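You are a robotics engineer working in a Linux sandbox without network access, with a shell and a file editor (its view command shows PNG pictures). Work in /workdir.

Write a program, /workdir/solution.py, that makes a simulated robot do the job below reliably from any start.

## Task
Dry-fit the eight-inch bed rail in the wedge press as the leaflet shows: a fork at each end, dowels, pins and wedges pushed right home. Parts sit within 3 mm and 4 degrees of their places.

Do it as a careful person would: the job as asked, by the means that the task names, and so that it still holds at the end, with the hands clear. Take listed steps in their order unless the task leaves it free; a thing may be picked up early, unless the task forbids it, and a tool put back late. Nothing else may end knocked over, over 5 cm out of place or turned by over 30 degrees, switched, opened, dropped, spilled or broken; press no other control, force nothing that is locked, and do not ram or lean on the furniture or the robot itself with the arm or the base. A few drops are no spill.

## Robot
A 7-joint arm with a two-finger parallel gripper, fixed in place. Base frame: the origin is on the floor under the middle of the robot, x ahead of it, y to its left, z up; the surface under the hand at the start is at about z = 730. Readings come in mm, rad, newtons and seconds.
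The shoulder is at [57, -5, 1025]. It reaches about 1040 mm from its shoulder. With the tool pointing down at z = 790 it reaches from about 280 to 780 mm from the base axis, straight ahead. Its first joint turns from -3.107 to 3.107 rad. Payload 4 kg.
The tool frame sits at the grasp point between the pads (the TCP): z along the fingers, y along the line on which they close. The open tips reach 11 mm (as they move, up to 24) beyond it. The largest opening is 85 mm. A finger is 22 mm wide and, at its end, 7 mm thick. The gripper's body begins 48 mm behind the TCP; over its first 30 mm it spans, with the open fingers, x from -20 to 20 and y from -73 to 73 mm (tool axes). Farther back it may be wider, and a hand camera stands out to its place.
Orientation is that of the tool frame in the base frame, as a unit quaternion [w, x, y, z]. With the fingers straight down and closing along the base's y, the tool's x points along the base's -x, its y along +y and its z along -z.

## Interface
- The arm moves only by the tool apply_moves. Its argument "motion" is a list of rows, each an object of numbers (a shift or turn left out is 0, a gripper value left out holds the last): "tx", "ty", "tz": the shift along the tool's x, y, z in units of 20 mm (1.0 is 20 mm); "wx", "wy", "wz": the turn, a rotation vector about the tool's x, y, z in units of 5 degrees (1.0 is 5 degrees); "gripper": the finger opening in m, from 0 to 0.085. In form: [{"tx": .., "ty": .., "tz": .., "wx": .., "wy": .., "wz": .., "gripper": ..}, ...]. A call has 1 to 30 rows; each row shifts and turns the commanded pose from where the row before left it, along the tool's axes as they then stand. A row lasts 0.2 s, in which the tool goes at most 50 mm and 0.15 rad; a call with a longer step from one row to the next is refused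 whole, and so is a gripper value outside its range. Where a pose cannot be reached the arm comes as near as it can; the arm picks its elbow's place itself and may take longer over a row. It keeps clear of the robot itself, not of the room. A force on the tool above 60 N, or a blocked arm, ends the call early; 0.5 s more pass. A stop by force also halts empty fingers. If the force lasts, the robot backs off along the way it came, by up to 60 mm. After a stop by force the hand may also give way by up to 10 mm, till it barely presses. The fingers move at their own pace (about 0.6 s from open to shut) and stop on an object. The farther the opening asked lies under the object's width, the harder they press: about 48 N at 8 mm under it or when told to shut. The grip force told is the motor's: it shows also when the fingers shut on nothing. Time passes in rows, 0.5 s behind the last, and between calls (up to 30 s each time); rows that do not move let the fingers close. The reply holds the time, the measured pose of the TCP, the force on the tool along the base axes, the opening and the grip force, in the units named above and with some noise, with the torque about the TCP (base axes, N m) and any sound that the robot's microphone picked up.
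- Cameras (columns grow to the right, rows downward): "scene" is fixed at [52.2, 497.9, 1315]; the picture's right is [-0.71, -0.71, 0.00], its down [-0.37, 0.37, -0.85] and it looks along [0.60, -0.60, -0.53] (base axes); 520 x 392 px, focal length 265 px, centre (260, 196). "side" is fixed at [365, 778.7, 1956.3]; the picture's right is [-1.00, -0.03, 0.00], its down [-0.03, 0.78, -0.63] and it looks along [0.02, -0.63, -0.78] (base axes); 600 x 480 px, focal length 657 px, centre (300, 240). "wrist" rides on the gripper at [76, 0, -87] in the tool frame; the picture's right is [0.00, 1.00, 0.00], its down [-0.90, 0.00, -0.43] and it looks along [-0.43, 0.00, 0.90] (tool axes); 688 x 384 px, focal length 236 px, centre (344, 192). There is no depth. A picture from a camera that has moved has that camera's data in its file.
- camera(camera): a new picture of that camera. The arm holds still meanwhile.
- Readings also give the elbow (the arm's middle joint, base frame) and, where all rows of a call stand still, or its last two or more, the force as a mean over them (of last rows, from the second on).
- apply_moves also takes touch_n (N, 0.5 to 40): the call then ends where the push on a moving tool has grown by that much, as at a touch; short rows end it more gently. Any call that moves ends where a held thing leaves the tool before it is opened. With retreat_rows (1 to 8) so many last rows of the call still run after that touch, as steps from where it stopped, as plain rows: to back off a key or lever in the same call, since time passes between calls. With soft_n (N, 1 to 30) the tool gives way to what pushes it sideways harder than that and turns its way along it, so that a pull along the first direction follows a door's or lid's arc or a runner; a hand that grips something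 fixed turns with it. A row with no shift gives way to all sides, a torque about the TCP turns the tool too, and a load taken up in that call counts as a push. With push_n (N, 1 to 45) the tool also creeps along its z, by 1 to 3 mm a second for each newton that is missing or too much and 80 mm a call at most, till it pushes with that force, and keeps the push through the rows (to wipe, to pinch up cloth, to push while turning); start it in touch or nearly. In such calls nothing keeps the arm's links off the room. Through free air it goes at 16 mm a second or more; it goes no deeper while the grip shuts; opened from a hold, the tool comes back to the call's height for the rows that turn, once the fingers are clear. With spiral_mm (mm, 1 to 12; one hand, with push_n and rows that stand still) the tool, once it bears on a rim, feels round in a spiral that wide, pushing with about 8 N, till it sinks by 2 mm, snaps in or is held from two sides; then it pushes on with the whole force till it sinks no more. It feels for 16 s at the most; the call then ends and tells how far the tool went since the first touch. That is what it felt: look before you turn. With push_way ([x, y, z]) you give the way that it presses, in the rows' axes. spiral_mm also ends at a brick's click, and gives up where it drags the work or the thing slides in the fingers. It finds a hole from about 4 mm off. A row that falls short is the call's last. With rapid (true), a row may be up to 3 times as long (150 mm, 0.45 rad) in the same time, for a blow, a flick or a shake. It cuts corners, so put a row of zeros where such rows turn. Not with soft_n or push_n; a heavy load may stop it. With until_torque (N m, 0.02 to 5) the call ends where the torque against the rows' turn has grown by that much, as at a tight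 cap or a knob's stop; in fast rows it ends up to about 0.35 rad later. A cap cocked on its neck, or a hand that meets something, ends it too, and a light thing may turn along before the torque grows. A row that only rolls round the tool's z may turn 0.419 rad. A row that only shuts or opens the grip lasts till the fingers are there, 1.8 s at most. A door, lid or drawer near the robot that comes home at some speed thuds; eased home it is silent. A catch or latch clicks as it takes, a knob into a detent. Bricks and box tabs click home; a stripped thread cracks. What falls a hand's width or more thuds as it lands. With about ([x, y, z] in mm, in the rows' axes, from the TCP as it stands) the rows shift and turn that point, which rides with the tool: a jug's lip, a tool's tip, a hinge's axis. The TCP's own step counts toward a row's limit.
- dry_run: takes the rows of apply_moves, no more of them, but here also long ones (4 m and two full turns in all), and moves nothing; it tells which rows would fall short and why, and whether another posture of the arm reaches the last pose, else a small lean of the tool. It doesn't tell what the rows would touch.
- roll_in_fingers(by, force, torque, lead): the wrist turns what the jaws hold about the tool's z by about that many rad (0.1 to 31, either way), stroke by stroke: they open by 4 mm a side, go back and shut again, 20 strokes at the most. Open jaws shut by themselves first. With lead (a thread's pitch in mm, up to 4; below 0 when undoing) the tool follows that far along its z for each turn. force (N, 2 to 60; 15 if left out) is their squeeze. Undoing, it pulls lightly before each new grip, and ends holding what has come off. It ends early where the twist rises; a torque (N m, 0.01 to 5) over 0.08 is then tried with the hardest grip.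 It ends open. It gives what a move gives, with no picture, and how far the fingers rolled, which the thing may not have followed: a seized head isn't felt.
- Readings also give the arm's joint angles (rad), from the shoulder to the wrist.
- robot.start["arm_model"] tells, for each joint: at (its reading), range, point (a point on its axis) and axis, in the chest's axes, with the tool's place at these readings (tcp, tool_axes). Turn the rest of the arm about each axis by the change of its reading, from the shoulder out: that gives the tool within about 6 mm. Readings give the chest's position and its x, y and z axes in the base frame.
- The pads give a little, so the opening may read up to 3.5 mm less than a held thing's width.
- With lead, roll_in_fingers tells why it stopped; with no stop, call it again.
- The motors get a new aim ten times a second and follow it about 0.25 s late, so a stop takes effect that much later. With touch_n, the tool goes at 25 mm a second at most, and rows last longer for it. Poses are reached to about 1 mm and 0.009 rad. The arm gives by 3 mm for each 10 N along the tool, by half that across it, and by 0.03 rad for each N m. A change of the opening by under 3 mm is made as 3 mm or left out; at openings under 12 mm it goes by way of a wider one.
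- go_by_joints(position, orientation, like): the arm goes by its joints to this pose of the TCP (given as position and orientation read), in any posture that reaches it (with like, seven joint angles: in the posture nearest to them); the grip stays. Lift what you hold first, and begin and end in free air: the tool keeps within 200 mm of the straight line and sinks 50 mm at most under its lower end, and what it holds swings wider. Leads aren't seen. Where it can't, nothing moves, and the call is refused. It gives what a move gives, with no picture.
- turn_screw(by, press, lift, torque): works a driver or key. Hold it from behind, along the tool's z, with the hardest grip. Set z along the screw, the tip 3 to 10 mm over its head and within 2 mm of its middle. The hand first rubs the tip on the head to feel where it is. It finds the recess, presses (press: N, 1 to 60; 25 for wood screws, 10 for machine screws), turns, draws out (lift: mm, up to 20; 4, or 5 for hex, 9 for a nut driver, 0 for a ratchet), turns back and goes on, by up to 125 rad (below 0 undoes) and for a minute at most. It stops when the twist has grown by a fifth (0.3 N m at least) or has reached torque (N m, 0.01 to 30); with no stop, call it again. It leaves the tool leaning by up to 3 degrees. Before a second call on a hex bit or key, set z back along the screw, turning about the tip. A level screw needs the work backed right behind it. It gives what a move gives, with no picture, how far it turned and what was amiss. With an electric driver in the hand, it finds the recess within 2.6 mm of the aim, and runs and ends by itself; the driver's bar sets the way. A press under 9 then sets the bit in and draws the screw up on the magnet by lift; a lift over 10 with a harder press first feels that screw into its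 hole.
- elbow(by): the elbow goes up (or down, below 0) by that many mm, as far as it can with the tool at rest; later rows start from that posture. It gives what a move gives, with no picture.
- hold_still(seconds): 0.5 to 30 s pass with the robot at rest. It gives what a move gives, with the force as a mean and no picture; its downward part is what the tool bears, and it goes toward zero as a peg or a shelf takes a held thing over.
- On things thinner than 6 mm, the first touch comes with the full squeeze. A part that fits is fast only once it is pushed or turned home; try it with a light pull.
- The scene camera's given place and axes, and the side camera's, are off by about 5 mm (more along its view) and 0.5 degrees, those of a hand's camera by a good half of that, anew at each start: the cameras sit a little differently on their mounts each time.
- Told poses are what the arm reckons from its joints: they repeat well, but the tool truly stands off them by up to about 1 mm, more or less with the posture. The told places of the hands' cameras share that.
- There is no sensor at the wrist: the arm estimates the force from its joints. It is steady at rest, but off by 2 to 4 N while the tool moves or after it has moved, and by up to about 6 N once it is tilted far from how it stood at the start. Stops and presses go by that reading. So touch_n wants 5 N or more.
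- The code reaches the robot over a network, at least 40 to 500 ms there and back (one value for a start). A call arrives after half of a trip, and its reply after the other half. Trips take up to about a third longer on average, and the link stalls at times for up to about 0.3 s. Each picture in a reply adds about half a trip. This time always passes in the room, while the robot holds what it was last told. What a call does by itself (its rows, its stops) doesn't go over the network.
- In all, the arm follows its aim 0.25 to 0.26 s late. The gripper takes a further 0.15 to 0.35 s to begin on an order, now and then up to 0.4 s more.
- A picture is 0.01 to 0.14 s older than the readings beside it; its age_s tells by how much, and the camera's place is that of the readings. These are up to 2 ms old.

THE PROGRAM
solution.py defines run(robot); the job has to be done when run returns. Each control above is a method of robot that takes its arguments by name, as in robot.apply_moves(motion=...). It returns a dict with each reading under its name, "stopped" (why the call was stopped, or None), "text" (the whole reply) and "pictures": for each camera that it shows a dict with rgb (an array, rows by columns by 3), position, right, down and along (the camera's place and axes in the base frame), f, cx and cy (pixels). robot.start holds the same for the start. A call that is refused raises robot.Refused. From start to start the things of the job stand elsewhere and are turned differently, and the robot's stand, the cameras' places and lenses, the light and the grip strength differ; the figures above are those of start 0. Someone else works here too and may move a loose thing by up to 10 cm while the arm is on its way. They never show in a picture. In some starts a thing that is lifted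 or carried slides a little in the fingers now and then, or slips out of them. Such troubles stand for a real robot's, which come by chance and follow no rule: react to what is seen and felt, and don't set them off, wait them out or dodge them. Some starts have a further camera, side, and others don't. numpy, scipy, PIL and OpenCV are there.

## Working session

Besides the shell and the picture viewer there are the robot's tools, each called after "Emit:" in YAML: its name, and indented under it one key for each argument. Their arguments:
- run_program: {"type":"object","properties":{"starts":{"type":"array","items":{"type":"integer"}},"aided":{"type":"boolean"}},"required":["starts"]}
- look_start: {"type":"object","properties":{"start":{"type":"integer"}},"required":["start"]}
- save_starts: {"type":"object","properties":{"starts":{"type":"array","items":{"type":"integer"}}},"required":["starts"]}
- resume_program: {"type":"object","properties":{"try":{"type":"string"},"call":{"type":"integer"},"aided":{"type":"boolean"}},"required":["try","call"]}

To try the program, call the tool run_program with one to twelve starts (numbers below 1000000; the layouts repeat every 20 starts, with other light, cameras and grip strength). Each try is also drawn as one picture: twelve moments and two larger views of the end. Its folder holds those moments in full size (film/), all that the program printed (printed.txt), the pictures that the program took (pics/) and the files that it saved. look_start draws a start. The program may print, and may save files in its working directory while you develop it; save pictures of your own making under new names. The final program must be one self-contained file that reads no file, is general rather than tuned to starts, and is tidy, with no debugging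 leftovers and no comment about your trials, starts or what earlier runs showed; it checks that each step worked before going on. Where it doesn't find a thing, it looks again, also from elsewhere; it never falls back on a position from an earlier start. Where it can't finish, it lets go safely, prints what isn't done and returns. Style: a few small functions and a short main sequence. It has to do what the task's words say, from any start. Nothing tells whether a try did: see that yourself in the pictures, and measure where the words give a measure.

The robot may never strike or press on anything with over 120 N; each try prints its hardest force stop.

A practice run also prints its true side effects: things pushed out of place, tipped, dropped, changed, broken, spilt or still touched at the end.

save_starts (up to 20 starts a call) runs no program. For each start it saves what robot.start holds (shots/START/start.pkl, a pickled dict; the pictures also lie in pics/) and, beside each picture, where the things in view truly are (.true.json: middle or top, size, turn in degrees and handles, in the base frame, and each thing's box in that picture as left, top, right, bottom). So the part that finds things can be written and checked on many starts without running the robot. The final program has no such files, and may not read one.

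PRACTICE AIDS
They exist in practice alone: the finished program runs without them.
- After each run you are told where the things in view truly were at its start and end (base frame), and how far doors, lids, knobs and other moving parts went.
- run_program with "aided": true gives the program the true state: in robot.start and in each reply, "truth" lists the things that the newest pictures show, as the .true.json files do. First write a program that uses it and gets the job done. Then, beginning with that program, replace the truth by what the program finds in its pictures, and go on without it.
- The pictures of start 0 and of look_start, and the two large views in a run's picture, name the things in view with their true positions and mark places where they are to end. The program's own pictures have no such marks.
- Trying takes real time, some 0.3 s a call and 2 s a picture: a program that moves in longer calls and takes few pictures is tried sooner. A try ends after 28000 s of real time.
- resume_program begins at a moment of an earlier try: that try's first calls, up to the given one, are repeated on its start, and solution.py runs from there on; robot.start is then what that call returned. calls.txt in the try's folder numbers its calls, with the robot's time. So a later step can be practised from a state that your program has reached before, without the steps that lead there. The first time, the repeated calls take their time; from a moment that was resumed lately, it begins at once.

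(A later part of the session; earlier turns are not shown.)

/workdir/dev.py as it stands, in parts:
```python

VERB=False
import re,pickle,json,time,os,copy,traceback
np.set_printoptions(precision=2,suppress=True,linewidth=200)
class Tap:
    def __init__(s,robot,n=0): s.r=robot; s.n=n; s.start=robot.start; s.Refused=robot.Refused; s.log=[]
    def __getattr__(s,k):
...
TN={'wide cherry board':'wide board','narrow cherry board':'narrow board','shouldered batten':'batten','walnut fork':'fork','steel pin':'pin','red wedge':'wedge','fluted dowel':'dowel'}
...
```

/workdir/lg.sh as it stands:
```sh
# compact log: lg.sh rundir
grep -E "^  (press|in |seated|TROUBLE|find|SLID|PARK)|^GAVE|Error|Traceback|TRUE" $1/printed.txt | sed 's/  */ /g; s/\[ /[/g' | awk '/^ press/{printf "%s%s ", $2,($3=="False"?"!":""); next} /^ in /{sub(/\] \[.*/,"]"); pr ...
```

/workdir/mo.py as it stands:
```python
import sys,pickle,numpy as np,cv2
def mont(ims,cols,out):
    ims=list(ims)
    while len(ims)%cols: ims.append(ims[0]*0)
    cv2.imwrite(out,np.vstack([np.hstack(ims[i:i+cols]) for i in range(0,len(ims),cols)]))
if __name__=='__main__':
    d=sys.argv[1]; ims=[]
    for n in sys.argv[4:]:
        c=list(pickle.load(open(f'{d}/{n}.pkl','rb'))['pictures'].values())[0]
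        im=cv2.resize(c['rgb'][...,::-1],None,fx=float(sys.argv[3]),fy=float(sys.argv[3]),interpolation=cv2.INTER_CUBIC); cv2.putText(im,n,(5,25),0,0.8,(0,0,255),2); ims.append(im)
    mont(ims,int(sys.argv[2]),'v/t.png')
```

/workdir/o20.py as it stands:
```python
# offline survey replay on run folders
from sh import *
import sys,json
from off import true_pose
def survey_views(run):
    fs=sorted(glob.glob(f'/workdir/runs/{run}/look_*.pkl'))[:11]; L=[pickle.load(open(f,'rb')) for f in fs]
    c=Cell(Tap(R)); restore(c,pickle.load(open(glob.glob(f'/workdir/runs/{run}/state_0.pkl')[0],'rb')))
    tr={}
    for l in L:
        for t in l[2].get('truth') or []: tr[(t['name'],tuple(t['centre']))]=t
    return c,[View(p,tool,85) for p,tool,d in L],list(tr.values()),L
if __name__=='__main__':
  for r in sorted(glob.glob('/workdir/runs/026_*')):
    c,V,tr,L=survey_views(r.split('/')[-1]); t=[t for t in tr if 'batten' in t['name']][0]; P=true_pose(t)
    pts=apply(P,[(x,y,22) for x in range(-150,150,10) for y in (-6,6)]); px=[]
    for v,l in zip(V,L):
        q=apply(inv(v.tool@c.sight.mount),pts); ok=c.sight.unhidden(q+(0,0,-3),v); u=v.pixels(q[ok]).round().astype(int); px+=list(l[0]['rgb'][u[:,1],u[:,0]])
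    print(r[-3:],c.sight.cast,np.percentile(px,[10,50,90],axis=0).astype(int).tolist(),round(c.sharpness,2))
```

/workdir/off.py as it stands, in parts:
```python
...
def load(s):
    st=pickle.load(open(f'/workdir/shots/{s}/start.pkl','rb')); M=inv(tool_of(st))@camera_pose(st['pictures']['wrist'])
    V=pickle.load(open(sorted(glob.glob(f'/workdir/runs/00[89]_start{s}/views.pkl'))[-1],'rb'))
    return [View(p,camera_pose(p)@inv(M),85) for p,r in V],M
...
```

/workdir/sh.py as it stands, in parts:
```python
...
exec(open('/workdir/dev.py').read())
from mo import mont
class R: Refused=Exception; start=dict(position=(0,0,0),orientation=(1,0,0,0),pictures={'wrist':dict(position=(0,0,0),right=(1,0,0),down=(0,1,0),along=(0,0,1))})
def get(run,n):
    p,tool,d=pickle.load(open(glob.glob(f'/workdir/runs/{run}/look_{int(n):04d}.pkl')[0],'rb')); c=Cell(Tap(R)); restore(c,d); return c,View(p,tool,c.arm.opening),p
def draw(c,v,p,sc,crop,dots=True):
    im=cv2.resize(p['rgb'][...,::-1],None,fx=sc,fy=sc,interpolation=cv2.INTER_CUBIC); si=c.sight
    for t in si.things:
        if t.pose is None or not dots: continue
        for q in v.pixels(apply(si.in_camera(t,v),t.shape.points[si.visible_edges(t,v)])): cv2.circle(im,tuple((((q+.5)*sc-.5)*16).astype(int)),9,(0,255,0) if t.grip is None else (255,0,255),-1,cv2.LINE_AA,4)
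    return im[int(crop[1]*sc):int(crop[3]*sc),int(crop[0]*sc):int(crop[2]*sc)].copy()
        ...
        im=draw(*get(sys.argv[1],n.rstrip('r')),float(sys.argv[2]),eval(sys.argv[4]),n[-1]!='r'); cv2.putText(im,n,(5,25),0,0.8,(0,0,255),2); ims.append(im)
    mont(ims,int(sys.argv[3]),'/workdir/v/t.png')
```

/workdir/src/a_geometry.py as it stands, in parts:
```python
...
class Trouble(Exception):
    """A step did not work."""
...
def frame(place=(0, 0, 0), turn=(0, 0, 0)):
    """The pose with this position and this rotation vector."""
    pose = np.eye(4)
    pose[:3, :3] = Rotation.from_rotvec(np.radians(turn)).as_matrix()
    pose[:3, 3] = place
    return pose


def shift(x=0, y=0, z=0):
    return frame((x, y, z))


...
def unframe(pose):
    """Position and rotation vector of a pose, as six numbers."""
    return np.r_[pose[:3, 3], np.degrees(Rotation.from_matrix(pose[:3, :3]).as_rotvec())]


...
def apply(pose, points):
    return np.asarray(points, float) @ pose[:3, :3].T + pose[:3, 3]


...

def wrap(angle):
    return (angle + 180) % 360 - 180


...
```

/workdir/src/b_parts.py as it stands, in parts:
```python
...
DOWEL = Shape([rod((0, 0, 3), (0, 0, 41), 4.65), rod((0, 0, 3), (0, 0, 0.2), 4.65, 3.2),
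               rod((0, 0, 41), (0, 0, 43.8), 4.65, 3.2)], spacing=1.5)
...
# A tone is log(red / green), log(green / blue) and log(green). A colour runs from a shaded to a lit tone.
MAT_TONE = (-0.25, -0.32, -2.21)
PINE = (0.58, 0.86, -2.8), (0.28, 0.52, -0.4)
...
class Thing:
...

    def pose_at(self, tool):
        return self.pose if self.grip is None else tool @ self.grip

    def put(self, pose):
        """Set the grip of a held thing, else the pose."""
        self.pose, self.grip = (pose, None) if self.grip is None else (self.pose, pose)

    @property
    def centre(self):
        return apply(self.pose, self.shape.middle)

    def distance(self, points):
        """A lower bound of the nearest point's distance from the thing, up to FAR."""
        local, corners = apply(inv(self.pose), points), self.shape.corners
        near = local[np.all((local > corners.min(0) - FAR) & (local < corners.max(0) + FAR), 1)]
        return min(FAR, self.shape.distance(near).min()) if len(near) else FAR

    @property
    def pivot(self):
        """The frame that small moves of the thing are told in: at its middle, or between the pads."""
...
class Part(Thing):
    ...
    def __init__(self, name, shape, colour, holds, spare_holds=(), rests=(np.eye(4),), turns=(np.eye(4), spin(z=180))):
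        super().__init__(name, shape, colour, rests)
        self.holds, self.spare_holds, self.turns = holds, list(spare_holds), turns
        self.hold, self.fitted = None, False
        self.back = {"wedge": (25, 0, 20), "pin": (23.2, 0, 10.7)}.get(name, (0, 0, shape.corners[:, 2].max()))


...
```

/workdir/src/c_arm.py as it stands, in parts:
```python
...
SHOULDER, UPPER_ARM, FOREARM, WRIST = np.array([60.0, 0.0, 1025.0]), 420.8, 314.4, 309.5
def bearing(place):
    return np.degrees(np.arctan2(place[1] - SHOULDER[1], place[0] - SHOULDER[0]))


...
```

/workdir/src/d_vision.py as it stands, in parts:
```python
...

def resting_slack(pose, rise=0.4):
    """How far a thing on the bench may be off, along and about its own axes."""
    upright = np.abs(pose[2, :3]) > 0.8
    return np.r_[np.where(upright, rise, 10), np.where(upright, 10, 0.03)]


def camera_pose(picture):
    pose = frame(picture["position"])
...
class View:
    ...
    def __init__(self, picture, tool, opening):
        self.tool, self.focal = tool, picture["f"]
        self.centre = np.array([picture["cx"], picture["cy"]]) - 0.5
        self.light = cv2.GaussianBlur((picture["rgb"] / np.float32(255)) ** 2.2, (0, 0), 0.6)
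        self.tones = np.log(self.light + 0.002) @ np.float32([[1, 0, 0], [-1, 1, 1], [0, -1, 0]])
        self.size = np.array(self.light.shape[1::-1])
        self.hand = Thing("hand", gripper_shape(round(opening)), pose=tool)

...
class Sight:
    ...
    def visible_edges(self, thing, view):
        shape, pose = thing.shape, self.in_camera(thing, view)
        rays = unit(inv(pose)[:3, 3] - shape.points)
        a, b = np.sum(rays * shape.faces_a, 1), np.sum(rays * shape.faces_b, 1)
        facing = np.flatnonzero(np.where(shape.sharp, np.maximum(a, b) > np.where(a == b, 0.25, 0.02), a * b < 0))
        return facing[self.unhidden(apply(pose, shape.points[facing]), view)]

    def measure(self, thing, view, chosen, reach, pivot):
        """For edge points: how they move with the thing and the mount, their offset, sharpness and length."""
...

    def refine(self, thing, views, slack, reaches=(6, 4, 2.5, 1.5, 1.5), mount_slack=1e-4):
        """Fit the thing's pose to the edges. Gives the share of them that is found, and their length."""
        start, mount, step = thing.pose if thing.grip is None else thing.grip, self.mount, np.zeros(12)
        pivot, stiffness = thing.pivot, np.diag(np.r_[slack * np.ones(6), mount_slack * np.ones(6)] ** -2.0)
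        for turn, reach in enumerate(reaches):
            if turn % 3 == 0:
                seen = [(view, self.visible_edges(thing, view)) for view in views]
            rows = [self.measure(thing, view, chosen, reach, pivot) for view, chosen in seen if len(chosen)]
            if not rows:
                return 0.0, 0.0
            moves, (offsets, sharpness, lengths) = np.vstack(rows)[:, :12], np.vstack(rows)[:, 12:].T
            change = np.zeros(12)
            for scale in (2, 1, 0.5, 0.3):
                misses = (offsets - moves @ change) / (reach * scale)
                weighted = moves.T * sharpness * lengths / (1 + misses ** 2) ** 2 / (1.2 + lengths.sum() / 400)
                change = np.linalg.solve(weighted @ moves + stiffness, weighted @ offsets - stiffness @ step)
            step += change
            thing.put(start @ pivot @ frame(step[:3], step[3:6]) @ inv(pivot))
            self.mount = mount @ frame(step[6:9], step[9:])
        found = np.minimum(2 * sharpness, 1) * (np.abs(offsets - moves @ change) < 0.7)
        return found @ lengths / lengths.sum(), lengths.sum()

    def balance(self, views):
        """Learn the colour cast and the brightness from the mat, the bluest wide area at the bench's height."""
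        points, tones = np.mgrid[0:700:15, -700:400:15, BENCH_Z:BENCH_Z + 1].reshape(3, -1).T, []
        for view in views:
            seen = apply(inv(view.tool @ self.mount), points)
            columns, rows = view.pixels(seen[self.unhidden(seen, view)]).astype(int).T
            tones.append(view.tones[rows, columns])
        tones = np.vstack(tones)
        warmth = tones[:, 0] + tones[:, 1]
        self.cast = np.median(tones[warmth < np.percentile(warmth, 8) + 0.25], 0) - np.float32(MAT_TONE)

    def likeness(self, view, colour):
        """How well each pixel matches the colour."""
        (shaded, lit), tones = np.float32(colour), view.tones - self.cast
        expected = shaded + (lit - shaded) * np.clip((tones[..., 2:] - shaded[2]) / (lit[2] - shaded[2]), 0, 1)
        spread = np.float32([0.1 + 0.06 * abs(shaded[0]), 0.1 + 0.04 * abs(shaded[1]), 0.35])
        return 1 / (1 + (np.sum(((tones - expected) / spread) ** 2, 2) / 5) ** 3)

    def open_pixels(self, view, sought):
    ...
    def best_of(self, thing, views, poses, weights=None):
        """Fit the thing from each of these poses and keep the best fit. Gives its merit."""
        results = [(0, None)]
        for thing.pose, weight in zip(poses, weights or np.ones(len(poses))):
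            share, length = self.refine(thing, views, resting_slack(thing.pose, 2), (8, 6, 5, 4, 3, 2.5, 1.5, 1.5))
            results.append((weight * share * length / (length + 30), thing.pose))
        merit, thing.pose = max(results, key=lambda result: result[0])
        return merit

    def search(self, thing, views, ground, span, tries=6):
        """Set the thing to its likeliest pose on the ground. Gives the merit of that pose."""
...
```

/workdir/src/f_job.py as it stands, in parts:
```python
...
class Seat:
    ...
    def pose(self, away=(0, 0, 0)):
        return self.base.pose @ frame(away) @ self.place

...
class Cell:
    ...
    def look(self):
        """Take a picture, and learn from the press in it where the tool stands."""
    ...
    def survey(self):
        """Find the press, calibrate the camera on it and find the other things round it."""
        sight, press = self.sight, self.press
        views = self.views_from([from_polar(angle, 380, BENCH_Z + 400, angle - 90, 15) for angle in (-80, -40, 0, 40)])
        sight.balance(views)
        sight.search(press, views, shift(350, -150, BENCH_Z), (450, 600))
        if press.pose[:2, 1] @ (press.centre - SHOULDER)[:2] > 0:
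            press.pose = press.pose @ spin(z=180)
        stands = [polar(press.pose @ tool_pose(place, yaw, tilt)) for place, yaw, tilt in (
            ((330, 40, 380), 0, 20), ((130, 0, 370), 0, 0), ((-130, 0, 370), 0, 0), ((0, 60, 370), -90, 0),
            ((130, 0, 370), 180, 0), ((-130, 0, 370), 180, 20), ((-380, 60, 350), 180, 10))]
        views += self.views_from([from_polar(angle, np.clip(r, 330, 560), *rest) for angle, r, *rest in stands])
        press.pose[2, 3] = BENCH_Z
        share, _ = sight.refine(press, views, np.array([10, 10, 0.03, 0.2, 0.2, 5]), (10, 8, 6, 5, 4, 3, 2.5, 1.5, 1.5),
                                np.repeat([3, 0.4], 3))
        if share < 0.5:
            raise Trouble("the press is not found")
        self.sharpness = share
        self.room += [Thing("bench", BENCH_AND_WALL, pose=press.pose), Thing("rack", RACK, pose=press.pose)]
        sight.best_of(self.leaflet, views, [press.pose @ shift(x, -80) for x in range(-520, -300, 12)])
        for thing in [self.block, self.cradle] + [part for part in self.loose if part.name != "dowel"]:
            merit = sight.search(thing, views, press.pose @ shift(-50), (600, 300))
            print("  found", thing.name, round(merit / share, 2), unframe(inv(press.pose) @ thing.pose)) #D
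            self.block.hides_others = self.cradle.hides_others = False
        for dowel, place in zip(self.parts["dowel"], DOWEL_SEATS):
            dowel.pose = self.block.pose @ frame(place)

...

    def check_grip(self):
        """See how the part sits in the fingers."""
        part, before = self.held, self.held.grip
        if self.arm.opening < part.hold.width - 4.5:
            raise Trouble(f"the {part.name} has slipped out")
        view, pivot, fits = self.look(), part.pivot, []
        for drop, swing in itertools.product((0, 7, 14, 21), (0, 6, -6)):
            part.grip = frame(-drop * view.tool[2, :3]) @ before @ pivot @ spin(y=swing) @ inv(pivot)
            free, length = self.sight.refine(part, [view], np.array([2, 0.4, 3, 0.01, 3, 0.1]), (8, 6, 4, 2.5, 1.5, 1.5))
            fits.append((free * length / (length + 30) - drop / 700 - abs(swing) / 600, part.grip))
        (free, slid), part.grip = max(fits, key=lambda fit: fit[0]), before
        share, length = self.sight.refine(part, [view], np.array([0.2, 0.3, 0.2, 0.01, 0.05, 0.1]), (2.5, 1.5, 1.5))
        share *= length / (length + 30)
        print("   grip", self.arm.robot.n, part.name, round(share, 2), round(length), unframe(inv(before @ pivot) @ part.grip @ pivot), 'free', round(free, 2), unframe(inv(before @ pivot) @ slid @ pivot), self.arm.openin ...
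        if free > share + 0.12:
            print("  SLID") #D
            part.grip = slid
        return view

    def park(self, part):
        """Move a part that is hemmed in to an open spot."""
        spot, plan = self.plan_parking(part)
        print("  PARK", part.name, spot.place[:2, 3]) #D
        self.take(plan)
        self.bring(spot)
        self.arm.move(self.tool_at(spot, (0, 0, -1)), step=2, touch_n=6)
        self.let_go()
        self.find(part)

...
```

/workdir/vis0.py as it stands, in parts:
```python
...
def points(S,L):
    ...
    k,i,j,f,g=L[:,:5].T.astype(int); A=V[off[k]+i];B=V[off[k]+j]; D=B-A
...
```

```bash
cd /workdir; cat > ed.py <<'E'
def sub(f,a,b):
    f='/workdir/'+f; s=open(f).read(); assert s.count(a)==1,(f,a,s.count(a)); open(f,'w').write(s.replace(a,b))
E
python - <<'E'
from ed import sub
sub('src/d_vision.py','''        """How well each pixel matches the colour."""
        (shaded, lit), tones = np.float32(colour), view.tones - self.cast
        expected = shaded + (lit - shaded) * np.clip((tones[..., 2:] - shaded[2]) / (lit[2] - shaded[2]), 0, 1)
        spread = np.float32([0.1 + 0.06 * abs(shaded[0]), 0.1 + 0.04 * abs(shaded[1]), 0.35])
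        return 1 / (1 + (np.sum(((tones - expected) / spread) ** 2, 2) / 5) ** 3)
''','''        """How well each pixel matches the colour, which bleaches where it is too bright for the camera."""
        logs = np.minimum((np.linspace(*colour, 16) + self.cast) @ inv(TONES), 0)
        level = view.tones @ inv(TONES).sum(1)
        expected = np.dstack([np.interp(level, logs.sum(1), tone) for tone in (logs @ TONES).T])
        spread = 0.1 + 0.06 * abs(colour[0][0]), 0.1 + 0.04 * abs(colour[0][1]), 0.35
        return np.float32(1 / (1 + (np.sum(((view.tones - expected) / spread) ** 2, 2) / 5) ** 3))
''')
sub('src/d_vision.py','@ np.float32([[1, 0, 0], [-1, 1, 1], [0, -1, 0]])','@ TONES')
sub('src/b_parts.py','MAT_TONE =','TONES = np.float32([[1, 0, 0], [-1, 1, 1], [0, -1, 0]])\nMAT_TONE =')
E
cat > o21.py <<'E'
from o20 import *
for r in sorted(sum([glob.glob('/workdir/runs/'+a) for a in sys.argv[1:]],[])):
    c,V,tr,L=survey_views(r.split('/')[-1]); out=[]; t0=time.time()
    things=[c.block,c.cradle]+[p for p in c.loose if p.name!='dowel']
    for t in things+c.loose: t.pose=None
    for t in things:
        m=c.sight.search(t,V,c.press.pose@shift(-50),(600,300)); c.block.hides_others=c.cradle.hides_others=False
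        d=min([norm(t.centre-x['centre']) for x in tr if TN.get(x['name'])==t.name],default=0)
        out.append(f'{t.name[:3]} {m/c.sharpness:.2f}/{d:.1f}')
    print(r[-3:],' '.join(out),round(time.time()-t0),flush=True)
E
(python o21.py '026_start10*' > a.txt &  python o21.py '026_start11*' >b.txt; wait); cat a.txt b.txt
```

```text
100 dow 0.97/0.0 pin 0.83/0.0 wid 0.84/2.9 nar 0.91/1.8 bat 0.99/2.1 for 0.87/2.5 for 0.88/3.3 wed 0.89/2.2 wed 0.87/1.8 pin 0.64/2.3 pin 0.62/2.1 23
101 dow 0.97/0.0 pin 0.89/0.0 wid 0.83/3.5 nar 0.94/2.7 bat 0.91/2.7 for 0.83/2.2 for 0.80/2.5 wed 0.90/2.1 wed 0.87/2.0 pin 0.70/0.9 pin 0.64/1.6 23
102 dow 0.96/0.0 pin 0.84/0.0 wid 0.81/1.3 nar 0.93/1.3 bat 0.96/1.1 for 0.88/1.9 for 0.87/1.5 wed 0.89/1.0 wed 0.84/1.5 pin 0.66/1.3 pin 0.66/1.3 22
103 dow 0.87/0.0 pin 0.81/0.0 wid 0.79/1.6 nar 0.91/1.7 bat 0.97/0.8 for 0.88/1.2 for 0.81/1.2 wed 0.89/1.1 wed 0.85/0.6 pin 0.69/2.6 pin 0.61/1.4 22
105 dow 0.85/0.0 pin 0.83/0.0 wid 0.83/1.3 nar 0.90/1.1 bat 0.99/1.5 for 0.86/1.2 for 0.83/0.6 wed 0.86/0.6 wed 0.82/1.1 pin 0.64/0.5 pin 0.64/1.2 21
108 dow 0.88/0.0 pin 0.83/0.0 wid 0.87/1.2 nar 0.86/1.3 bat 0.95/0.7 for 0.80/1.9 for 0.76/1.7 wed 0.86/1.8 wed 0.84/1.4 pin 0.64/1.6 pin 0.58/1.8 21
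109 dow 0.93/0.0 pin 0.78/0.0 wid 0.90/0.4 nar 0.86/0.9 bat 0.98/0.7 for 0.82/0.4 for 0.83/1.0 wed 0.84/0.4 wed 0.84/1.2 pin 0.68/1.3 pin 0.68/0.4 22
111 dow 0.87/0.0 pin 0.79/0.0 wid 0.89/1.3 nar 0.95/1.8 bat 0.91/1.3 for 0.81/1.1 for 0.80/1.6 wed 0.89/1.9 wed 0.87/1.0 pin 0.63/1.4 pin 0.55/1.0 23
112 dow 0.91/0.0 pin 0.83/0.0 wid 0.90/0.9 nar 0.93/0.4 bat 0.94/0.7 for 0.86/0.3 for 0.79/0.2 wed 0.86/0.7 wed 0.83/0.6 pin 0.68/1.3 pin 0.55/0.6 23
115 dow 0.89/0.0 pin 0.82/0.0 wid 0.77/1.0 nar 0.87/1.3 bat 0.96/0.7 for 0.79/0.6 for 0.82/0.2 wed 0.87/0.7 wed 0.81/0.6 pin 0.63/1.3 pin 0.69/1.1 23
117 dow 0.94/0.0 pin 0.80/0.0 wid 0.86/0.7 nar 0.89/0.6 bat 0.92/0.7 for 0.84/1.9 for 0.77/1.2 wed 0.86/0.9 wed 0.85/0.5 pin 0.68/1.5 pin 0.64/1.5 22
118 dow 0.97/0.0 pin 0.79/0.0 wid 0.93/0.9 nar 0.97/1.5 bat 0.98/0.7 for 0.82/0.9 for 0.83/1.1 wed 0.86/1.2 wed 0.81/0.8 pin 0.66/1.3 pin 0.53/1.0 22
```

```bash
cd /workdir; cp -r src src_026; python - <<'E'
from ed import sub
# level pivot
sub('src/b_parts.py','''    @property
    def pivot(self):
        """The frame that small moves of the thing are told in: at its middle, or between the pads."""
        return frame(self.shape.middle) if self.grip is None else inv(self.grip) @ shift(z=14)
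''','''    def pivot(self, tool):
        """The level frame that small moves of the thing are told in: at its middle, or between the pads."""
        at = self.pose @ frame(self.shape.middle) if self.grip is None else tool @ shift(z=14)
        return inv(self.pose_at(tool)) @ frame(at[:3, 3], (0, 0, heading(at[:3, 0])))
''')
sub('src/a_geometry.py','''def wrap(angle):''','''def heading(vector):
    return np.degrees(np.arctan2(vector[1], vector[0]))


def wrap(angle):''')
sub('src/c_arm.py','return np.degrees(np.arctan2(place[1] - SHOULDER[1], place[0] - SHOULDER[0]))','return heading(place - SHOULDER)')
sub('src/d_vision.py','''def resting_slack(pose, rise=0.4):
    """How far a thing on the bench may be off, along and about its own axes."""
    upright = np.abs(pose[2, :3]) > 0.8
    return np.r_[np.where(upright, rise, 10), np.where(upright, 10, 0.03)]


''','')
sub('src/d_vision.py','pivot, stiffness = thing.pivot, np.diag(','pivot, stiffness = thing.pivot(views[0].tool), np.diag(')
sub('src/d_vision.py','resting_slack(thing.pose, 2)','(10, 10, 2, 0.03, 0.03, 10)')
sub('src/d_vision.py','np.r_[slack * np.ones(6), mount_slack * np.ones(6)] ** -2.0','np.r_[slack, np.repeat(mount_slack, 3)] ** -2.0')
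sub('src/d_vision.py','mount_slack=1e-4','mount_slack=(1e-4, 1e-4)')
sub('src/f_job.py','np.repeat([3, 0.4], 3)','(3, 0.4)')
sub('dev.py','VERB=False','''VERB=False
import builtins
def print(*a,**k):
    k.pop('flush',None)
    with open('log.txt','a') as f: builtins.print(*a,file=f,**k)''')
sub('sh.py','from mo import mont','from mo import mont\nprint=builtins.print')
E
sed -i 's#\$1/printed.txt#$1/log.txt#' lg.sh
cat > o22.py <<'E'
# replay of in-hand fits
from sh import *
import re
def fit(c,view,part,swings,free_slack):
    before=part.grip; pivot=part.pivot(view.tool); fits=[]
    for drop,swing in itertools.product((0,7,14,21),swings):
        part.grip=before@pivot@frame((0,0,-drop),(0,swing,0))@inv(pivot)
        s,l=c.sight.refine(part,[view],free_slack,(8,6,4,2.5,1.5,1.5))
        fits.append((s*l/(l+30)-drop/700-abs(swing)/600,part.grip))
    (free,slid),part.grip=max(fits,key=lambda f:f[0]),before
    s,l=c.sight.refine(part,[view],(0.2,0.3,0.2,0.01,0.05,0.1),(2.5,1.5,1.5)); s*=l/(l+30)
    d=unframe(inv(before@pivot)@slid@pivot)
    return s,free,d,slid
for r in sorted(sum([glob.glob('/workdir/runs/'+a) for a in sys.argv[1:]],[])):
    run=r.split('/')[-1]; last=None; out=[]
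    for l in open(r+'/printed.txt'):
        if l.startswith('  shut'): last=None
        m=re.match(r'   grip (\d+)',l)
        if not m: continue
        c,v,p=get(run,m[1]); part=c.held
        if last is not None: part.grip=last
        dw=part.name=='dowel'
        s,free,d,slid=fit(c,v,part,(0,) if dw else (0,6,-6),(0.2,0.4,3,0.01,0.05 if dw else 3,0.1))
        if free>s+0.12: part.grip=slid; out.append(f'{m[1]}{part.name[:3]} {s:.2f}>{free:.2f} x{d[0]:.1f} z{d[2]:.1f} r{d[4]:.1f}')
        last=part.grip
    print(run[-3:],' | '.join(out[:9]),flush=True)
E
(python o22.py '026_start10*' > a.txt &  python o22.py '026_start11*' 022_start26 022_start34 >b.txt; wait); cat a.txt b.txt
```

```text
100 35wid 0.47>0.94 x-0.2 z-3.0 r0.0 | 38wid 0.48>0.89 x-0.1 z-2.8 r0.1 | 361bat 0.69>0.93 x-0.0 z-1.7 r-0.1 | 363bat 0.49>0.92 x-0.0 z-2.8 r-0.2 | 375bat 0.23>0.93 x-0.0 z-0.7 r11.2
101 36wid 0.42>0.90 x-1.2 z-3.5 r-0.2 | 298nar 0.44>0.91 x0.0 z-3.5 r-0.4 | 348for 0.37>0.55 x-0.9 z-1.2 r-0.0 | 449wed 0.29>0.52 x-0.8 z1.5 r-0.8 | 480wed 0.09>0.26 x-0.1 z1.6 r7.4 | 508wed 0.42>0.64 x-0.8 z1.4 r-0.9
102 48wid 0.23>0.90 x-0.6 z0.1 r-6.0 | 52wid 0.19>0.72 x-0.7 z0.6 r-6.2 | 55wid 0.74>0.91 x-0.7 z-0.3 r-0.5 | 382pin 0.41>0.61 x-0.3 z-0.8 r-2.7
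103 319for 0.50>0.65 x-0.8 z-1.5 r-0.4 | 342for 0.36>0.50 x-0.8 z-2.2 r-0.3
105 37wid 0.45>0.92 x-0.0 z-3.4 r0.1 | 358bat 0.58>0.91 x-0.0 z-4.4 r-0.0 | 467wed 0.55>0.72 x-0.7 z-0.8 r-0.0
108 143dow 0.25>0.45 x-0.0 z1.1 r0.0 | 396for 0.44>0.69 x-1.4 z-2.5 r-0.6 | 448bat 0.45>0.74 x0.0 z1.4 r7.7 | 459bat 0.44>0.74 x-1.4 z1.3 r5.9 | 471bat 0.46>0.77 x0.0 z2.8 r5.6 | 482bat 0.54>0.73 x-0.0 z1.3 r3.5 | 493bat 0.53>0.72 x0.0 z0.6 r3.0 | 504bat 0.34>0.66 x0.0 z-0.2 r4.0 | 552bat 0.27>0.61 x-0.0 z5.5 r4.8
109 293nar 0.79>0.94 x0.0 z-2.3 r-0.3 | 436wed 0.48>0.66 x-1.8 z-5.7 r1.0 | 497wed 0.59>0.75 x0.0 z0.4 r-0.3
t26 37wid 0.37>0.87 x0.1 z-11.1 r-0.1 | 58dow 0.43>0.56 x-0.0 z-0.1 r-0.0 | 132dow 0.34>0.47 x0.0 z-0.2 r-0.0
t34 55wid 0.05>0.66 x-0.0 z6.2 r-7.7 | 58wid 0.34>0.63 x-0.0 z0.2 r-2.8 | 61wid 0.36>0.61 x-0.0 z-0.1 r-2.8 | 64wid 0.10>0.64 x-0.2 z-0.0 r-4.3 | 67wid 0.44>0.62 x-1.2 z-0.3 r-1.3 | 238dow 0.44>0.58 x0.0 z-0.3 r-0.0 | 336for 0.43>0.57 x-0.8 z-2.2 r-0.3 | 358for 0.42>0.57 x-0.8 z-1.8 r-0.5
111 328for 0.56>0.69 x-0.9 z-1.8 r-0.1 | 349for 0.43>0.60 x-0.9 z-2.2 r-0.2 | 387bat 0.05>0.85 x1.4 z1.9 r-11.7 | 463wed 0.50>0.67 x0.0 z-0.8 r3.3 | 491wed 0.65>0.81 x-0.7 z-0.5 r-0.1
112 451wed 0.55>0.75 x-0.1 z0.8 r-2.1
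115 182dow 0.50>0.63 x-0.0 z0.1 r-0.0 | 349for 0.46>0.65 x-0.8 z-1.1 r-0.3 | 400pin 0.63>0.79 x0.1 z-0.1 r-1.5 | 453wed 0.56>0.77 x-0.2 z-1.2 r-2.0 | 512wed 0.51>0.71 x-0.1 z1.4 r-1.7
117 424wed 0.61>0.73 x-0.7 z-1.3 r-0.0 | 490wed 0.47>0.68 x-0.7 z-6.3 r2.3
118 379pin 0.50>0.66 x0.4 z0.8 r-2.0 | 440wed 0.43>0.62 x-0.6 z-1.2 r4.6
```

```bash
cd /workdir; for x in 109:436 117:490 101:449 101:480 118:440 111:349; do grep -E "(true held|grip) ${x#*:} " runs/026_start${x%:*}/printed.txt | cut -c1-150; done; cat > o23.py <<'E'
from sh import *
ims=[]
for a in sys.argv[3:]:
    r,n=a.split(':'); im=draw(*get(r if '_' in r else '026_start'+r,n.rstrip('r')),float(sys.argv[1]),eval(sys.argv[2]),n[-1]!='r'); cv2.putText(im,a[-8:],(5,25),0,0.8,(0,0,255),2); ims.append(im)
mont(ims,3,'/workdir/v/t.png')
E
python o23.py 2.2 250,130,440,384 109:436 117:490 101:449 101:480 118:440 111:349
```

```text
   true held 436 wedge [0.19 0.63 0.23] tilt 0
   grip 436 wedge 0.47 394 [ 0.05 -0.01  0.05 -0.    0.   -0.01] free 0.67 [-2.32 -0.11  4.58  0.   -1.26 -0.01] 32.0
   true held 490 wedge [ 0.03 -0.82 -0.84] tilt 0
   grip 490 wedge 0.46 436 [-0.27 -0.11 -0.24  0.    0.   -0.01] free 0.61 [-0.88  0.16  0.54 -0.    1.95 -0.02] 31.9
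   true held 449 wedge [-2.02  1.09 -0.49] tilt 0
   grip 449 wedge 0.3 449 [-0.13  0.44 -0.09 -0.    0.   -0.05] free 0.69 [-2.4   0.53  0.78  0.    1.07 -0.02] 32.0
   true held 480 wedge [-5.48 -0.82  1.06] tilt 1
   grip 480 wedge 0.09 629 [-0.3  -0.28 -0.19  0.   -0.   -0.06] free 0.27 [ -0.86   0.08  -3.87   0.   -12.95   0.01] 25.6
   true held 440 wedge [-1.35  0.56  2.29] tilt 1
   grip 440 wedge 0.55 367 [ 0.05  0.03  0.   -0.   -0.    0.01] free 0.61 [ 1.38  0.03 -1.62  0.    0.76  0.01] 32.0
   true held 349 fork [ 0.28 -0.12  0.88] tilt 0
   grip 349 fork 0.43 753 [ 0.04  0.11  0.09 -0.   -0.01 -0.  ] free 0.64 [-1.42  0.16  2.72 -0.    0.45 -0.  ] 46.1
```

View /workdir/v/t.png

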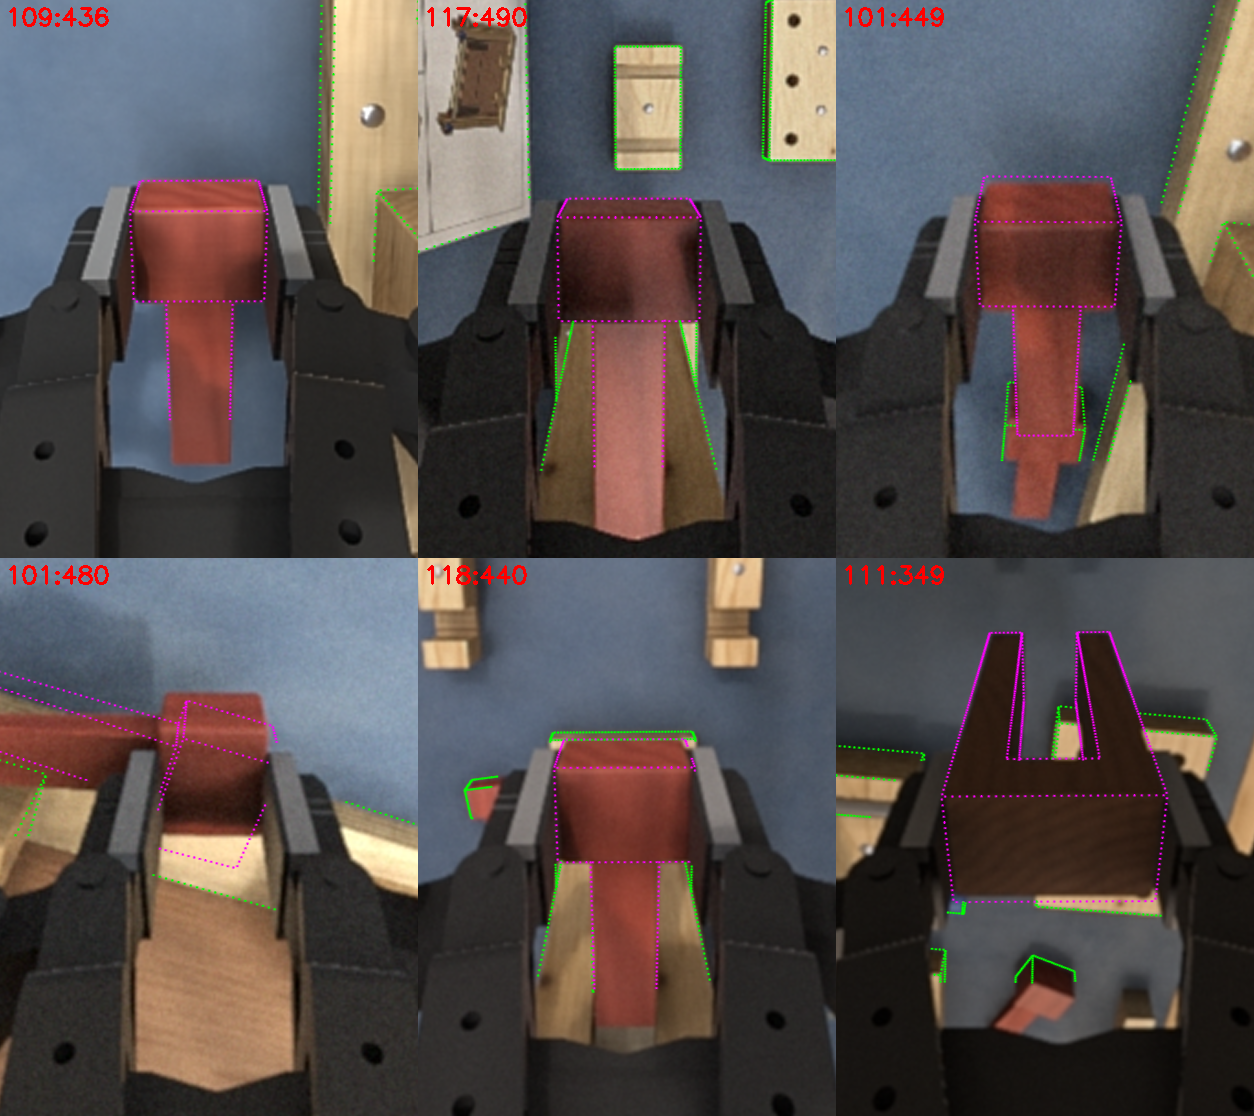

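```bash
cd /workdir; python - <<'E'
s=open('o22.py').read()
s=s.replace("        if last is not None: part.grip=last\n","""        if last is not None: part.grip=last
        else:
            _,v0,_=get(run,int(m[1])-3); b=part.grip; pv=part.pivot(v0.tool)
            c.sight.refine(part,[v0],(1,0.4,1,0.01,0.05 if part.name=='dowel' else 0.7,0.1),(4,2.5,1.5,1.5)); ref=unframe(inv(b@pv)@part.grip@pv)
            if abs(ref).max()>1.5: out.append(f'REF{m[1]}{part.name[:3]} x{ref[0]:.1f} z{ref[2]:.1f} r{ref[4]:.1f}')
""").replace("out[:9]","out[:12]")
open('o22.py','w').write(s)
E
(python o22.py '026_start10*' > a.txt &  python o22.py '026_start11*' 022_start26 >b.txt; wait); cat a.txt b.txt
```

```text
100 REF35wid x-0.3 z-3.0 r0.1 | 38wid 0.52>0.89 x-0.0 z-2.9 r-0.0 | REF294nar x-0.0 z-1.6 r0.1 | REF361bat x-0.0 z-1.8 r-0.1 | 363bat 0.39>0.92 x-0.0 z-2.8 r-0.2 | 375bat 0.22>0.92 x-2.7 z-0.4 r11.1
101 REF36wid x-1.3 z-3.4 r0.1 | REF298nar x0.0 z-2.6 r0.2 | REF421pin x0.5 z-2.1 r0.2 | REF449wed x-1.7 z-0.4 r-0.2 | 480wed 0.16>0.33 x-0.1 z4.1 r14.8 | REF508wed x-1.7 z0.2 r-0.5
102 48wid 0.24>0.90 x-0.6 z0.1 r-6.0 | 52wid 0.18>0.72 x-0.6 z0.6 r-6.2 | 55wid 0.74>0.91 x-0.7 z-0.3 r-0.6 | 480wed 0.61>0.75 x0.0 z-0.5 r3.4 | 483wed 0.43>0.65 x-0.1 z1.5 r-4.1
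103 REF342for x-0.5 z-1.5 r-0.1
105 37wid 0.46>0.92 x0.0 z-3.4 r0.1 | 358bat 0.61>0.91 x0.0 z-4.1 r0.1
108 118dow 0.34>0.48 x0.0 z0.1 r-0.0 | 143dow 0.26>0.45 x-0.0 z1.2 r0.0 | 277dow 0.40>0.58 x0.0 z0.0 r-0.0 | 448bat 0.45>0.74 x0.0 z1.7 r7.7 | 459bat 0.44>0.74 x-1.4 z1.3 r5.9 | 471bat 0.45>0.77 x-0.0 z2.5 r5.2 | 482bat 0.53>0.72 x-0.0 z1.6 r3.9 | 493bat 0.54>0.73 x0.0 z0.6 r3.0 | 504bat 0.34>0.65 x0.0 z-0.2 r4.0 | 541bat 0.55>0.67 x0.0 z3.0 r2.5 | 552bat 0.49>0.61 x-0.0 z2.7 r2.6 | 563bat 0.36>0.61 x0.0 z-1.1 r2.1
109 REF293nar x0.0 z-1.6 r0.1 | 408pin 0.43>0.67 x-0.0 z0.2 r-0.3 | 497wed 0.58>0.76 x-0.0 z0.7 r-1.3
t26 37wid 0.37>0.87 x0.1 z-11.2 r-0.2 | 127dow 0.39>0.51 x-0.0 z0.2 r-0.0 | 161dow 0.49>0.64 x-0.0 z-0.0 r0.0
111 66dow 0.27>0.48 x-0.0 z-0.3 r-0.0 | 97dow 0.31>0.59 x-0.0 z0.0 r0.0 | 302nar 0.66>0.78 x0.0 z-1.5 r-0.4 | REF324for x-1.1 z-1.9 r-0.1 | REF349for x-0.9 z-2.1 r-0.3 | 387bat 0.05>0.85 x1.4 z1.7 r-11.8 | 463wed 0.54>0.67 x0.0 z-0.9 r3.4
112 451wed 0.59>0.74 x-0.1 z1.2 r-3.1
115 61dow 0.52>0.64 x0.0 z-0.2 r-0.0 | 142dow 0.31>0.44 x-0.0 z-0.2 r-0.0 | 182dow 0.32>0.56 x-0.0 z-0.3 r-0.0 | 223dow 0.45>0.61 x0.0 z0.1 r-0.0 | 256dow 0.30>0.55 x-0.0 z0.1 r-0.0 | 400pin 0.64>0.79 x-0.0 z-0.2 r-1.5 | 512wed 0.51>0.71 x-0.1 z1.6 r-2.6
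117 490wed 0.52>0.65 x-1.5 z-8.1 r0.5
118 99dow 0.38>0.51 x-0.0 z-0.1 r-0.0
```

```bash
cd /workdir; python - <<'E'
from ed import sub
s=open('src/f_job.py').read()
a=s.index('    def check_grip(self):'); b=s.index('    def park(self, part):')
s=s[:a]+'''    def check_grip(self):
        """See how the part sits in the fingers. Gives the view, and how far the part has moved in them."""
        part, before = self.held, self.held.grip
        if self.arm.opening < part.hold.width - 4.5:
            raise Trouble(f"the {part.name} has slipped out")
        view = self.look()
        self.sight.refit_held(part, view)
        moved = norm(apply(part.grip, part.shape.corners) - apply(before, part.shape.corners), axis=1).max()
        print("   grip", self.arm.robot.n, part.name, round(moved, 1), unframe(inv(before @ part.pivot(view.tool)) @ part.grip @ part.pivot(view.tool)), self.arm.opening) #D
        return view, moved

'''+s[b:]
open('src/f_job.py','w').write(s)
sub('src/d_vision.py','''    def balance(self''','''    def refit_held(self, part, view):
        """Fit a part in the fingers. It is taken to have slid down or swung only where that fits much better."""
        before, pivot = part.grip, part.pivot(view.tool)
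        share, _ = self.refine(part, [view], (0.2 * part.play, 0.3, 0.2, 0.01, 0.05, 0.1), (2.5, 1.5, 1.5))
        fits = [(share + 0.15, part.grip)]
        for drop, swing in itertools.product(range(0, 22, 5), (0, 6 * part.play, -6 * part.play)):
            part.grip = before @ pivot @ frame((0, 0, -drop), (0, swing, 0)) @ inv(pivot)
            share, length = self.refine(part, [view], (0.3 * part.play, 0.4, 3, 0.01, 0.05 + 3 * part.play, 0.1),
                                        (8, 6, 4, 2.5, 1.5, 1.5))
            move = np.abs(unframe(inv(before @ pivot) @ part.grip @ pivot)).sum()
            fits.append((share * (length > 40) - min(move, 10) / 100, part.grip))
        part.grip = max(fits, key=lambda fit: fit[0])[1]

    def balance(self''')
sub('src/b_parts.py','''        self.hold, self.fitted = None, False
''','''        self.hold, self.fitted, self.play = None, False, 0.01 if name == "dowel" else 1
''')
E
cat > o24.py <<'E'
from sh import *
import re
rng=np.random.default_rng(int(sys.argv[1])); E=collections.defaultdict(list)
for r in sorted(sum([glob.glob('/workdir/runs/'+a) for a in sys.argv[2:]],[])):
    run=r.split('/')[-1]; last=None
    for l in open(r+'/printed.txt'):
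        if l.startswith('  shut'): last=None; k=0
        if l.startswith('  in '): k=9
        m=re.match(r'   grip (\d+)',l)
        if not m or k>2: continue
        k+=1; c,v,p=get(run,m[1]); part=c.held
        if part.hold.width==24: continue
        if last is None:
            _,v0,_=get(run,int(m[1])-3); c.sight.refine(part,[v0],(part.play,0.4,1,0.01,0.7*part.play,0.1),(4,2.5,1.5,1.5)); last=part.grip
        part.grip=last; pv=part.pivot(v.tool)
        for d in (0,rng.uniform(4,15)):
            part.grip=last@pv@shift(z=d)@inv(pv); c.sight.refit_held(part,v); e=unframe(inv(last@pv)@part.grip@pv)
            E[part.name,d>0].append(e[[0,2,4]]); 
            if d==0: new=part.grip
            if abs(e).max()>3 and d==0: print(run[-3:],m[1],part.name,e)
        last=new
for k in sorted(E):
    e=np.abs(E[k]); print(k,len(e),'90%',np.percentile(e,90,axis=0),'max',e.max(0),'n>3',(e.max(1)>3).sum())
E
(python o24.py 0 '026_start10*' > a.txt &  python o24.py 1 '026_start11*' >b.txt; wait); cat a.txt b.txt
```

```text
105 37 wide board [ 0.1  -0.03 -3.31  0.    0.02 -0.02]
105 358 batten [ 0.    0.14 -4.19 -0.    0.08 -0.02]
('batten', False) 21 90% [0.   0.2  0.01] max [0.   4.19 0.14] n>3 1
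('batten', True) 21 90% [1.57 4.19 0.23] max [2.08 7.19 0.46] n>3 3
('dowel', False) 124 90% [0.   0.06 0.  ] max [0.   0.67 0.06] n>3 0
('dowel', True) 124 90% [ 0.01 12.92  0.06] max [ 0.02 17.56  0.06] n>3 44
('fork', False) 42 90% [0.06 0.07 0.01] max [0.08 0.09 0.01] n>3 0
('fork', True) 42 90% [0.7  0.81 0.38] max [ 1.01 14.62  0.62] n>3 1
('narrow board', False) 21 90% [0.   0.1  0.01] max [0.   0.15 0.02] n>3 0
('narrow board', True) 21 90% [1.47 7.53 0.9 ] max [ 2.13 10.59  1.58] n>3 3
('pin', False) 36 90% [0.03 0.1  0.  ] max [0.04 0.18 0.32] n>3 0
('pin', True) 36 90% [0.28 0.62 1.3 ] max [ 1.22 12.61  2.34] n>3 2
('wedge', False) 36 90% [0.1  0.07 0.01] max [0.19 0.61 1.29] n>3 0
('wedge', True) 36 90% [0.99 1.27 1.25] max [2.09 5.42 3.88] n>3 3
('wide board', False) 21 90% [0.06 0.09 0.01] max [0.1  3.31 0.03] n>3 1
('wide board', True) 21 90% [0.18 0.18 0.14] max [0.2  3.26 0.27] n>3 1
112 451 wedge [-0.72  0.11  0.04  0.   -3.12  0.01]
117 490 wedge [-0.72 -0.26 -0.86  0.   -3.    0.01]
('batten', False) 15 90% [0.01 0.1  0.01] max [0.01 0.21 0.03] n>3 0
('batten', True) 15 90% [1.9  0.23 0.18] max [2.13 0.23 0.27] n>3 0
('dowel', False) 90 90% [0.   0.05 0.  ] max [0.   0.37 0.06] n>3 0
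('dowel', True) 90 90% [ 0.01 12.07  0.06] max [ 0.01 15.06  0.06] n>3 30
('fork', False) 30 90% [0.05 0.05 0.01] max [0.08 0.07 0.01] n>3 0
('fork', True) 30 90% [ 0.52 12.21  0.48] max [ 0.79 14.53  0.77] n>3 5
('narrow board', False) 15 90% [0.   0.18 0.01] max [0.   0.24 0.02] n>3 0
('narrow board', True) 15 90% [1.35 0.83 0.46] max [ 2.13 10.79  0.79] n>3 1
('pin', False) 30 90% [0.02 0.08 0.  ] max [0.05 0.1  0.  ] n>3 0
('pin', True) 30 90% [0.14 0.29 1.3 ] max [0.41 4.34 1.9 ] n>3 1
('wedge', False) 30 90% [0.25 0.16 0.25] max [0.72 1.36 3.12] n>3 2
('wedge', True) 30 90% [0.98 1.29 2.53] max [1.53 2.17 5.87] n>3 1
('wide board', False) 15 90% [0.02 0.04 0.01] max [0.03 0.05 0.01] n>3 0
('wide board', True) 15 90% [0.15 0.1  0.13] max [0.19 0.13 0.18] n>3 0
```

```bash
cd /workdir; cat > o25.py <<'E'
from sh import *
import re
rng=np.random.default_rng(0); C=[]
for r in sorted(glob.glob('/workdir/runs/026*')):
    run=r.split('/')[-1]
    for l in open(r+'/printed.txt'):
        if l.startswith('  shut'): k=0
        if l.startswith('  in '): k=9
        m=re.match(r'   grip (\d+) dowel',l)
        if not m or k>2: continue
        k+=1; c,v,p=get(run,m[1])
        if k==1: g=c.held.grip
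        part=c.held; pv=None; prof=[]; part.grip=g; pv=part.pivot(v.tool)
        c.sight.refine(part,[v],(0.002,0.3,0.2,0.01,0.05,0.1),(2.5,1.5,1.5)); g1=part.grip
        for d in np.arange(-16,16.1,1):
            part.grip=g1@pv@shift(z=d)@inv(pv); ch=c.sight.visible_edges(part,v); M=c.sight.measure(part,v,ch,2.5,pv)
            prof.append(np.c_[DOWEL.points[ch],DOWEL.sharp[ch],M[:,2],M[:,12:]])
        C.append((run,m[1],prof))
pickle.dump(C,open('prof.pkl','wb'))
E
python o25.py; cat > o26.py <<'E'
import pickle,numpy as np
np.set_printoptions(precision=2,suppress=True,linewidth=200)
C=pickle.load(open('prof.pkl','rb'))
def sc(P,kind):
    z,sh,mz,off,sharp,l=P[:,2],P[:,3],P[:,4],P[:,5],P[:,6],P[:,7]
    f=np.minimum(2*sharp,1)*(abs(off)<1.0); outer=(abs(z-22)>21)
    w={'all':l,'cap3':l*(1+2*sh),'cap':l*sh,'mz':l*abs(mz),'outer':l*outer,'mz_outer':l*outer*abs(mz),'bot':l*(z<3.5)*sh*abs(mz),'top':l*(z>40)*sh*abs(mz)}[kind]
    return f@w/(w.sum()+1e-9)
for kind in ('all','cap3','cap','mz','outer','mz_outer','bot','top'):
    S=np.array([[sc(P,kind) for P in c[2]] for c in C]); near=S[:,15:18].max(1); far=np.c_[S[:,:13]].max(1); up=S[:,20:]
    print(kind,'near',np.percentile(near,[5,25,50]),'false gain',np.percentile(far-near,[50,95,100]),'true gain',np.percentile(near[:,None]-up,[5,10,25,50]))
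E
python o26.py
```

```text
all near [0.53 0.6  0.67] false gain [-0.17 -0.06 -0.  ] true gain [0.15 0.18 0.23 0.28]
cap3 near [0.59 0.67 0.74] false gain [-0.36 -0.17 -0.08] true gain [0.21 0.26 0.33 0.4 ]
cap near [0.62 0.79 0.9 ] false gain [-0.65 -0.33 -0.08] true gain [0.27 0.35 0.48 0.62]
mz near [0.66 0.79 0.87] false gain [-0.57 -0.28 -0.07] true gain [0.31 0.37 0.48 0.59]
outer near [0.62 0.78 0.88] false gain [-0.63 -0.34 -0.02] true gain [0.28 0.35 0.47 0.58]
mz_outer near [0.67 0.8  0.9 ] false gain [-0.6  -0.32 -0.07] true gain [0.32 0.39 0.51 0.64]
bot near [0.   0.97 1.  ] false gain [-0.9   0.    0.01] true gain [-0.05  0.    0.56  0.91]
top near [0.63 0.8  0.92] false gain [-0.59 -0.3  -0.16] true gain [0.28 0.37 0.5  0.65]
```

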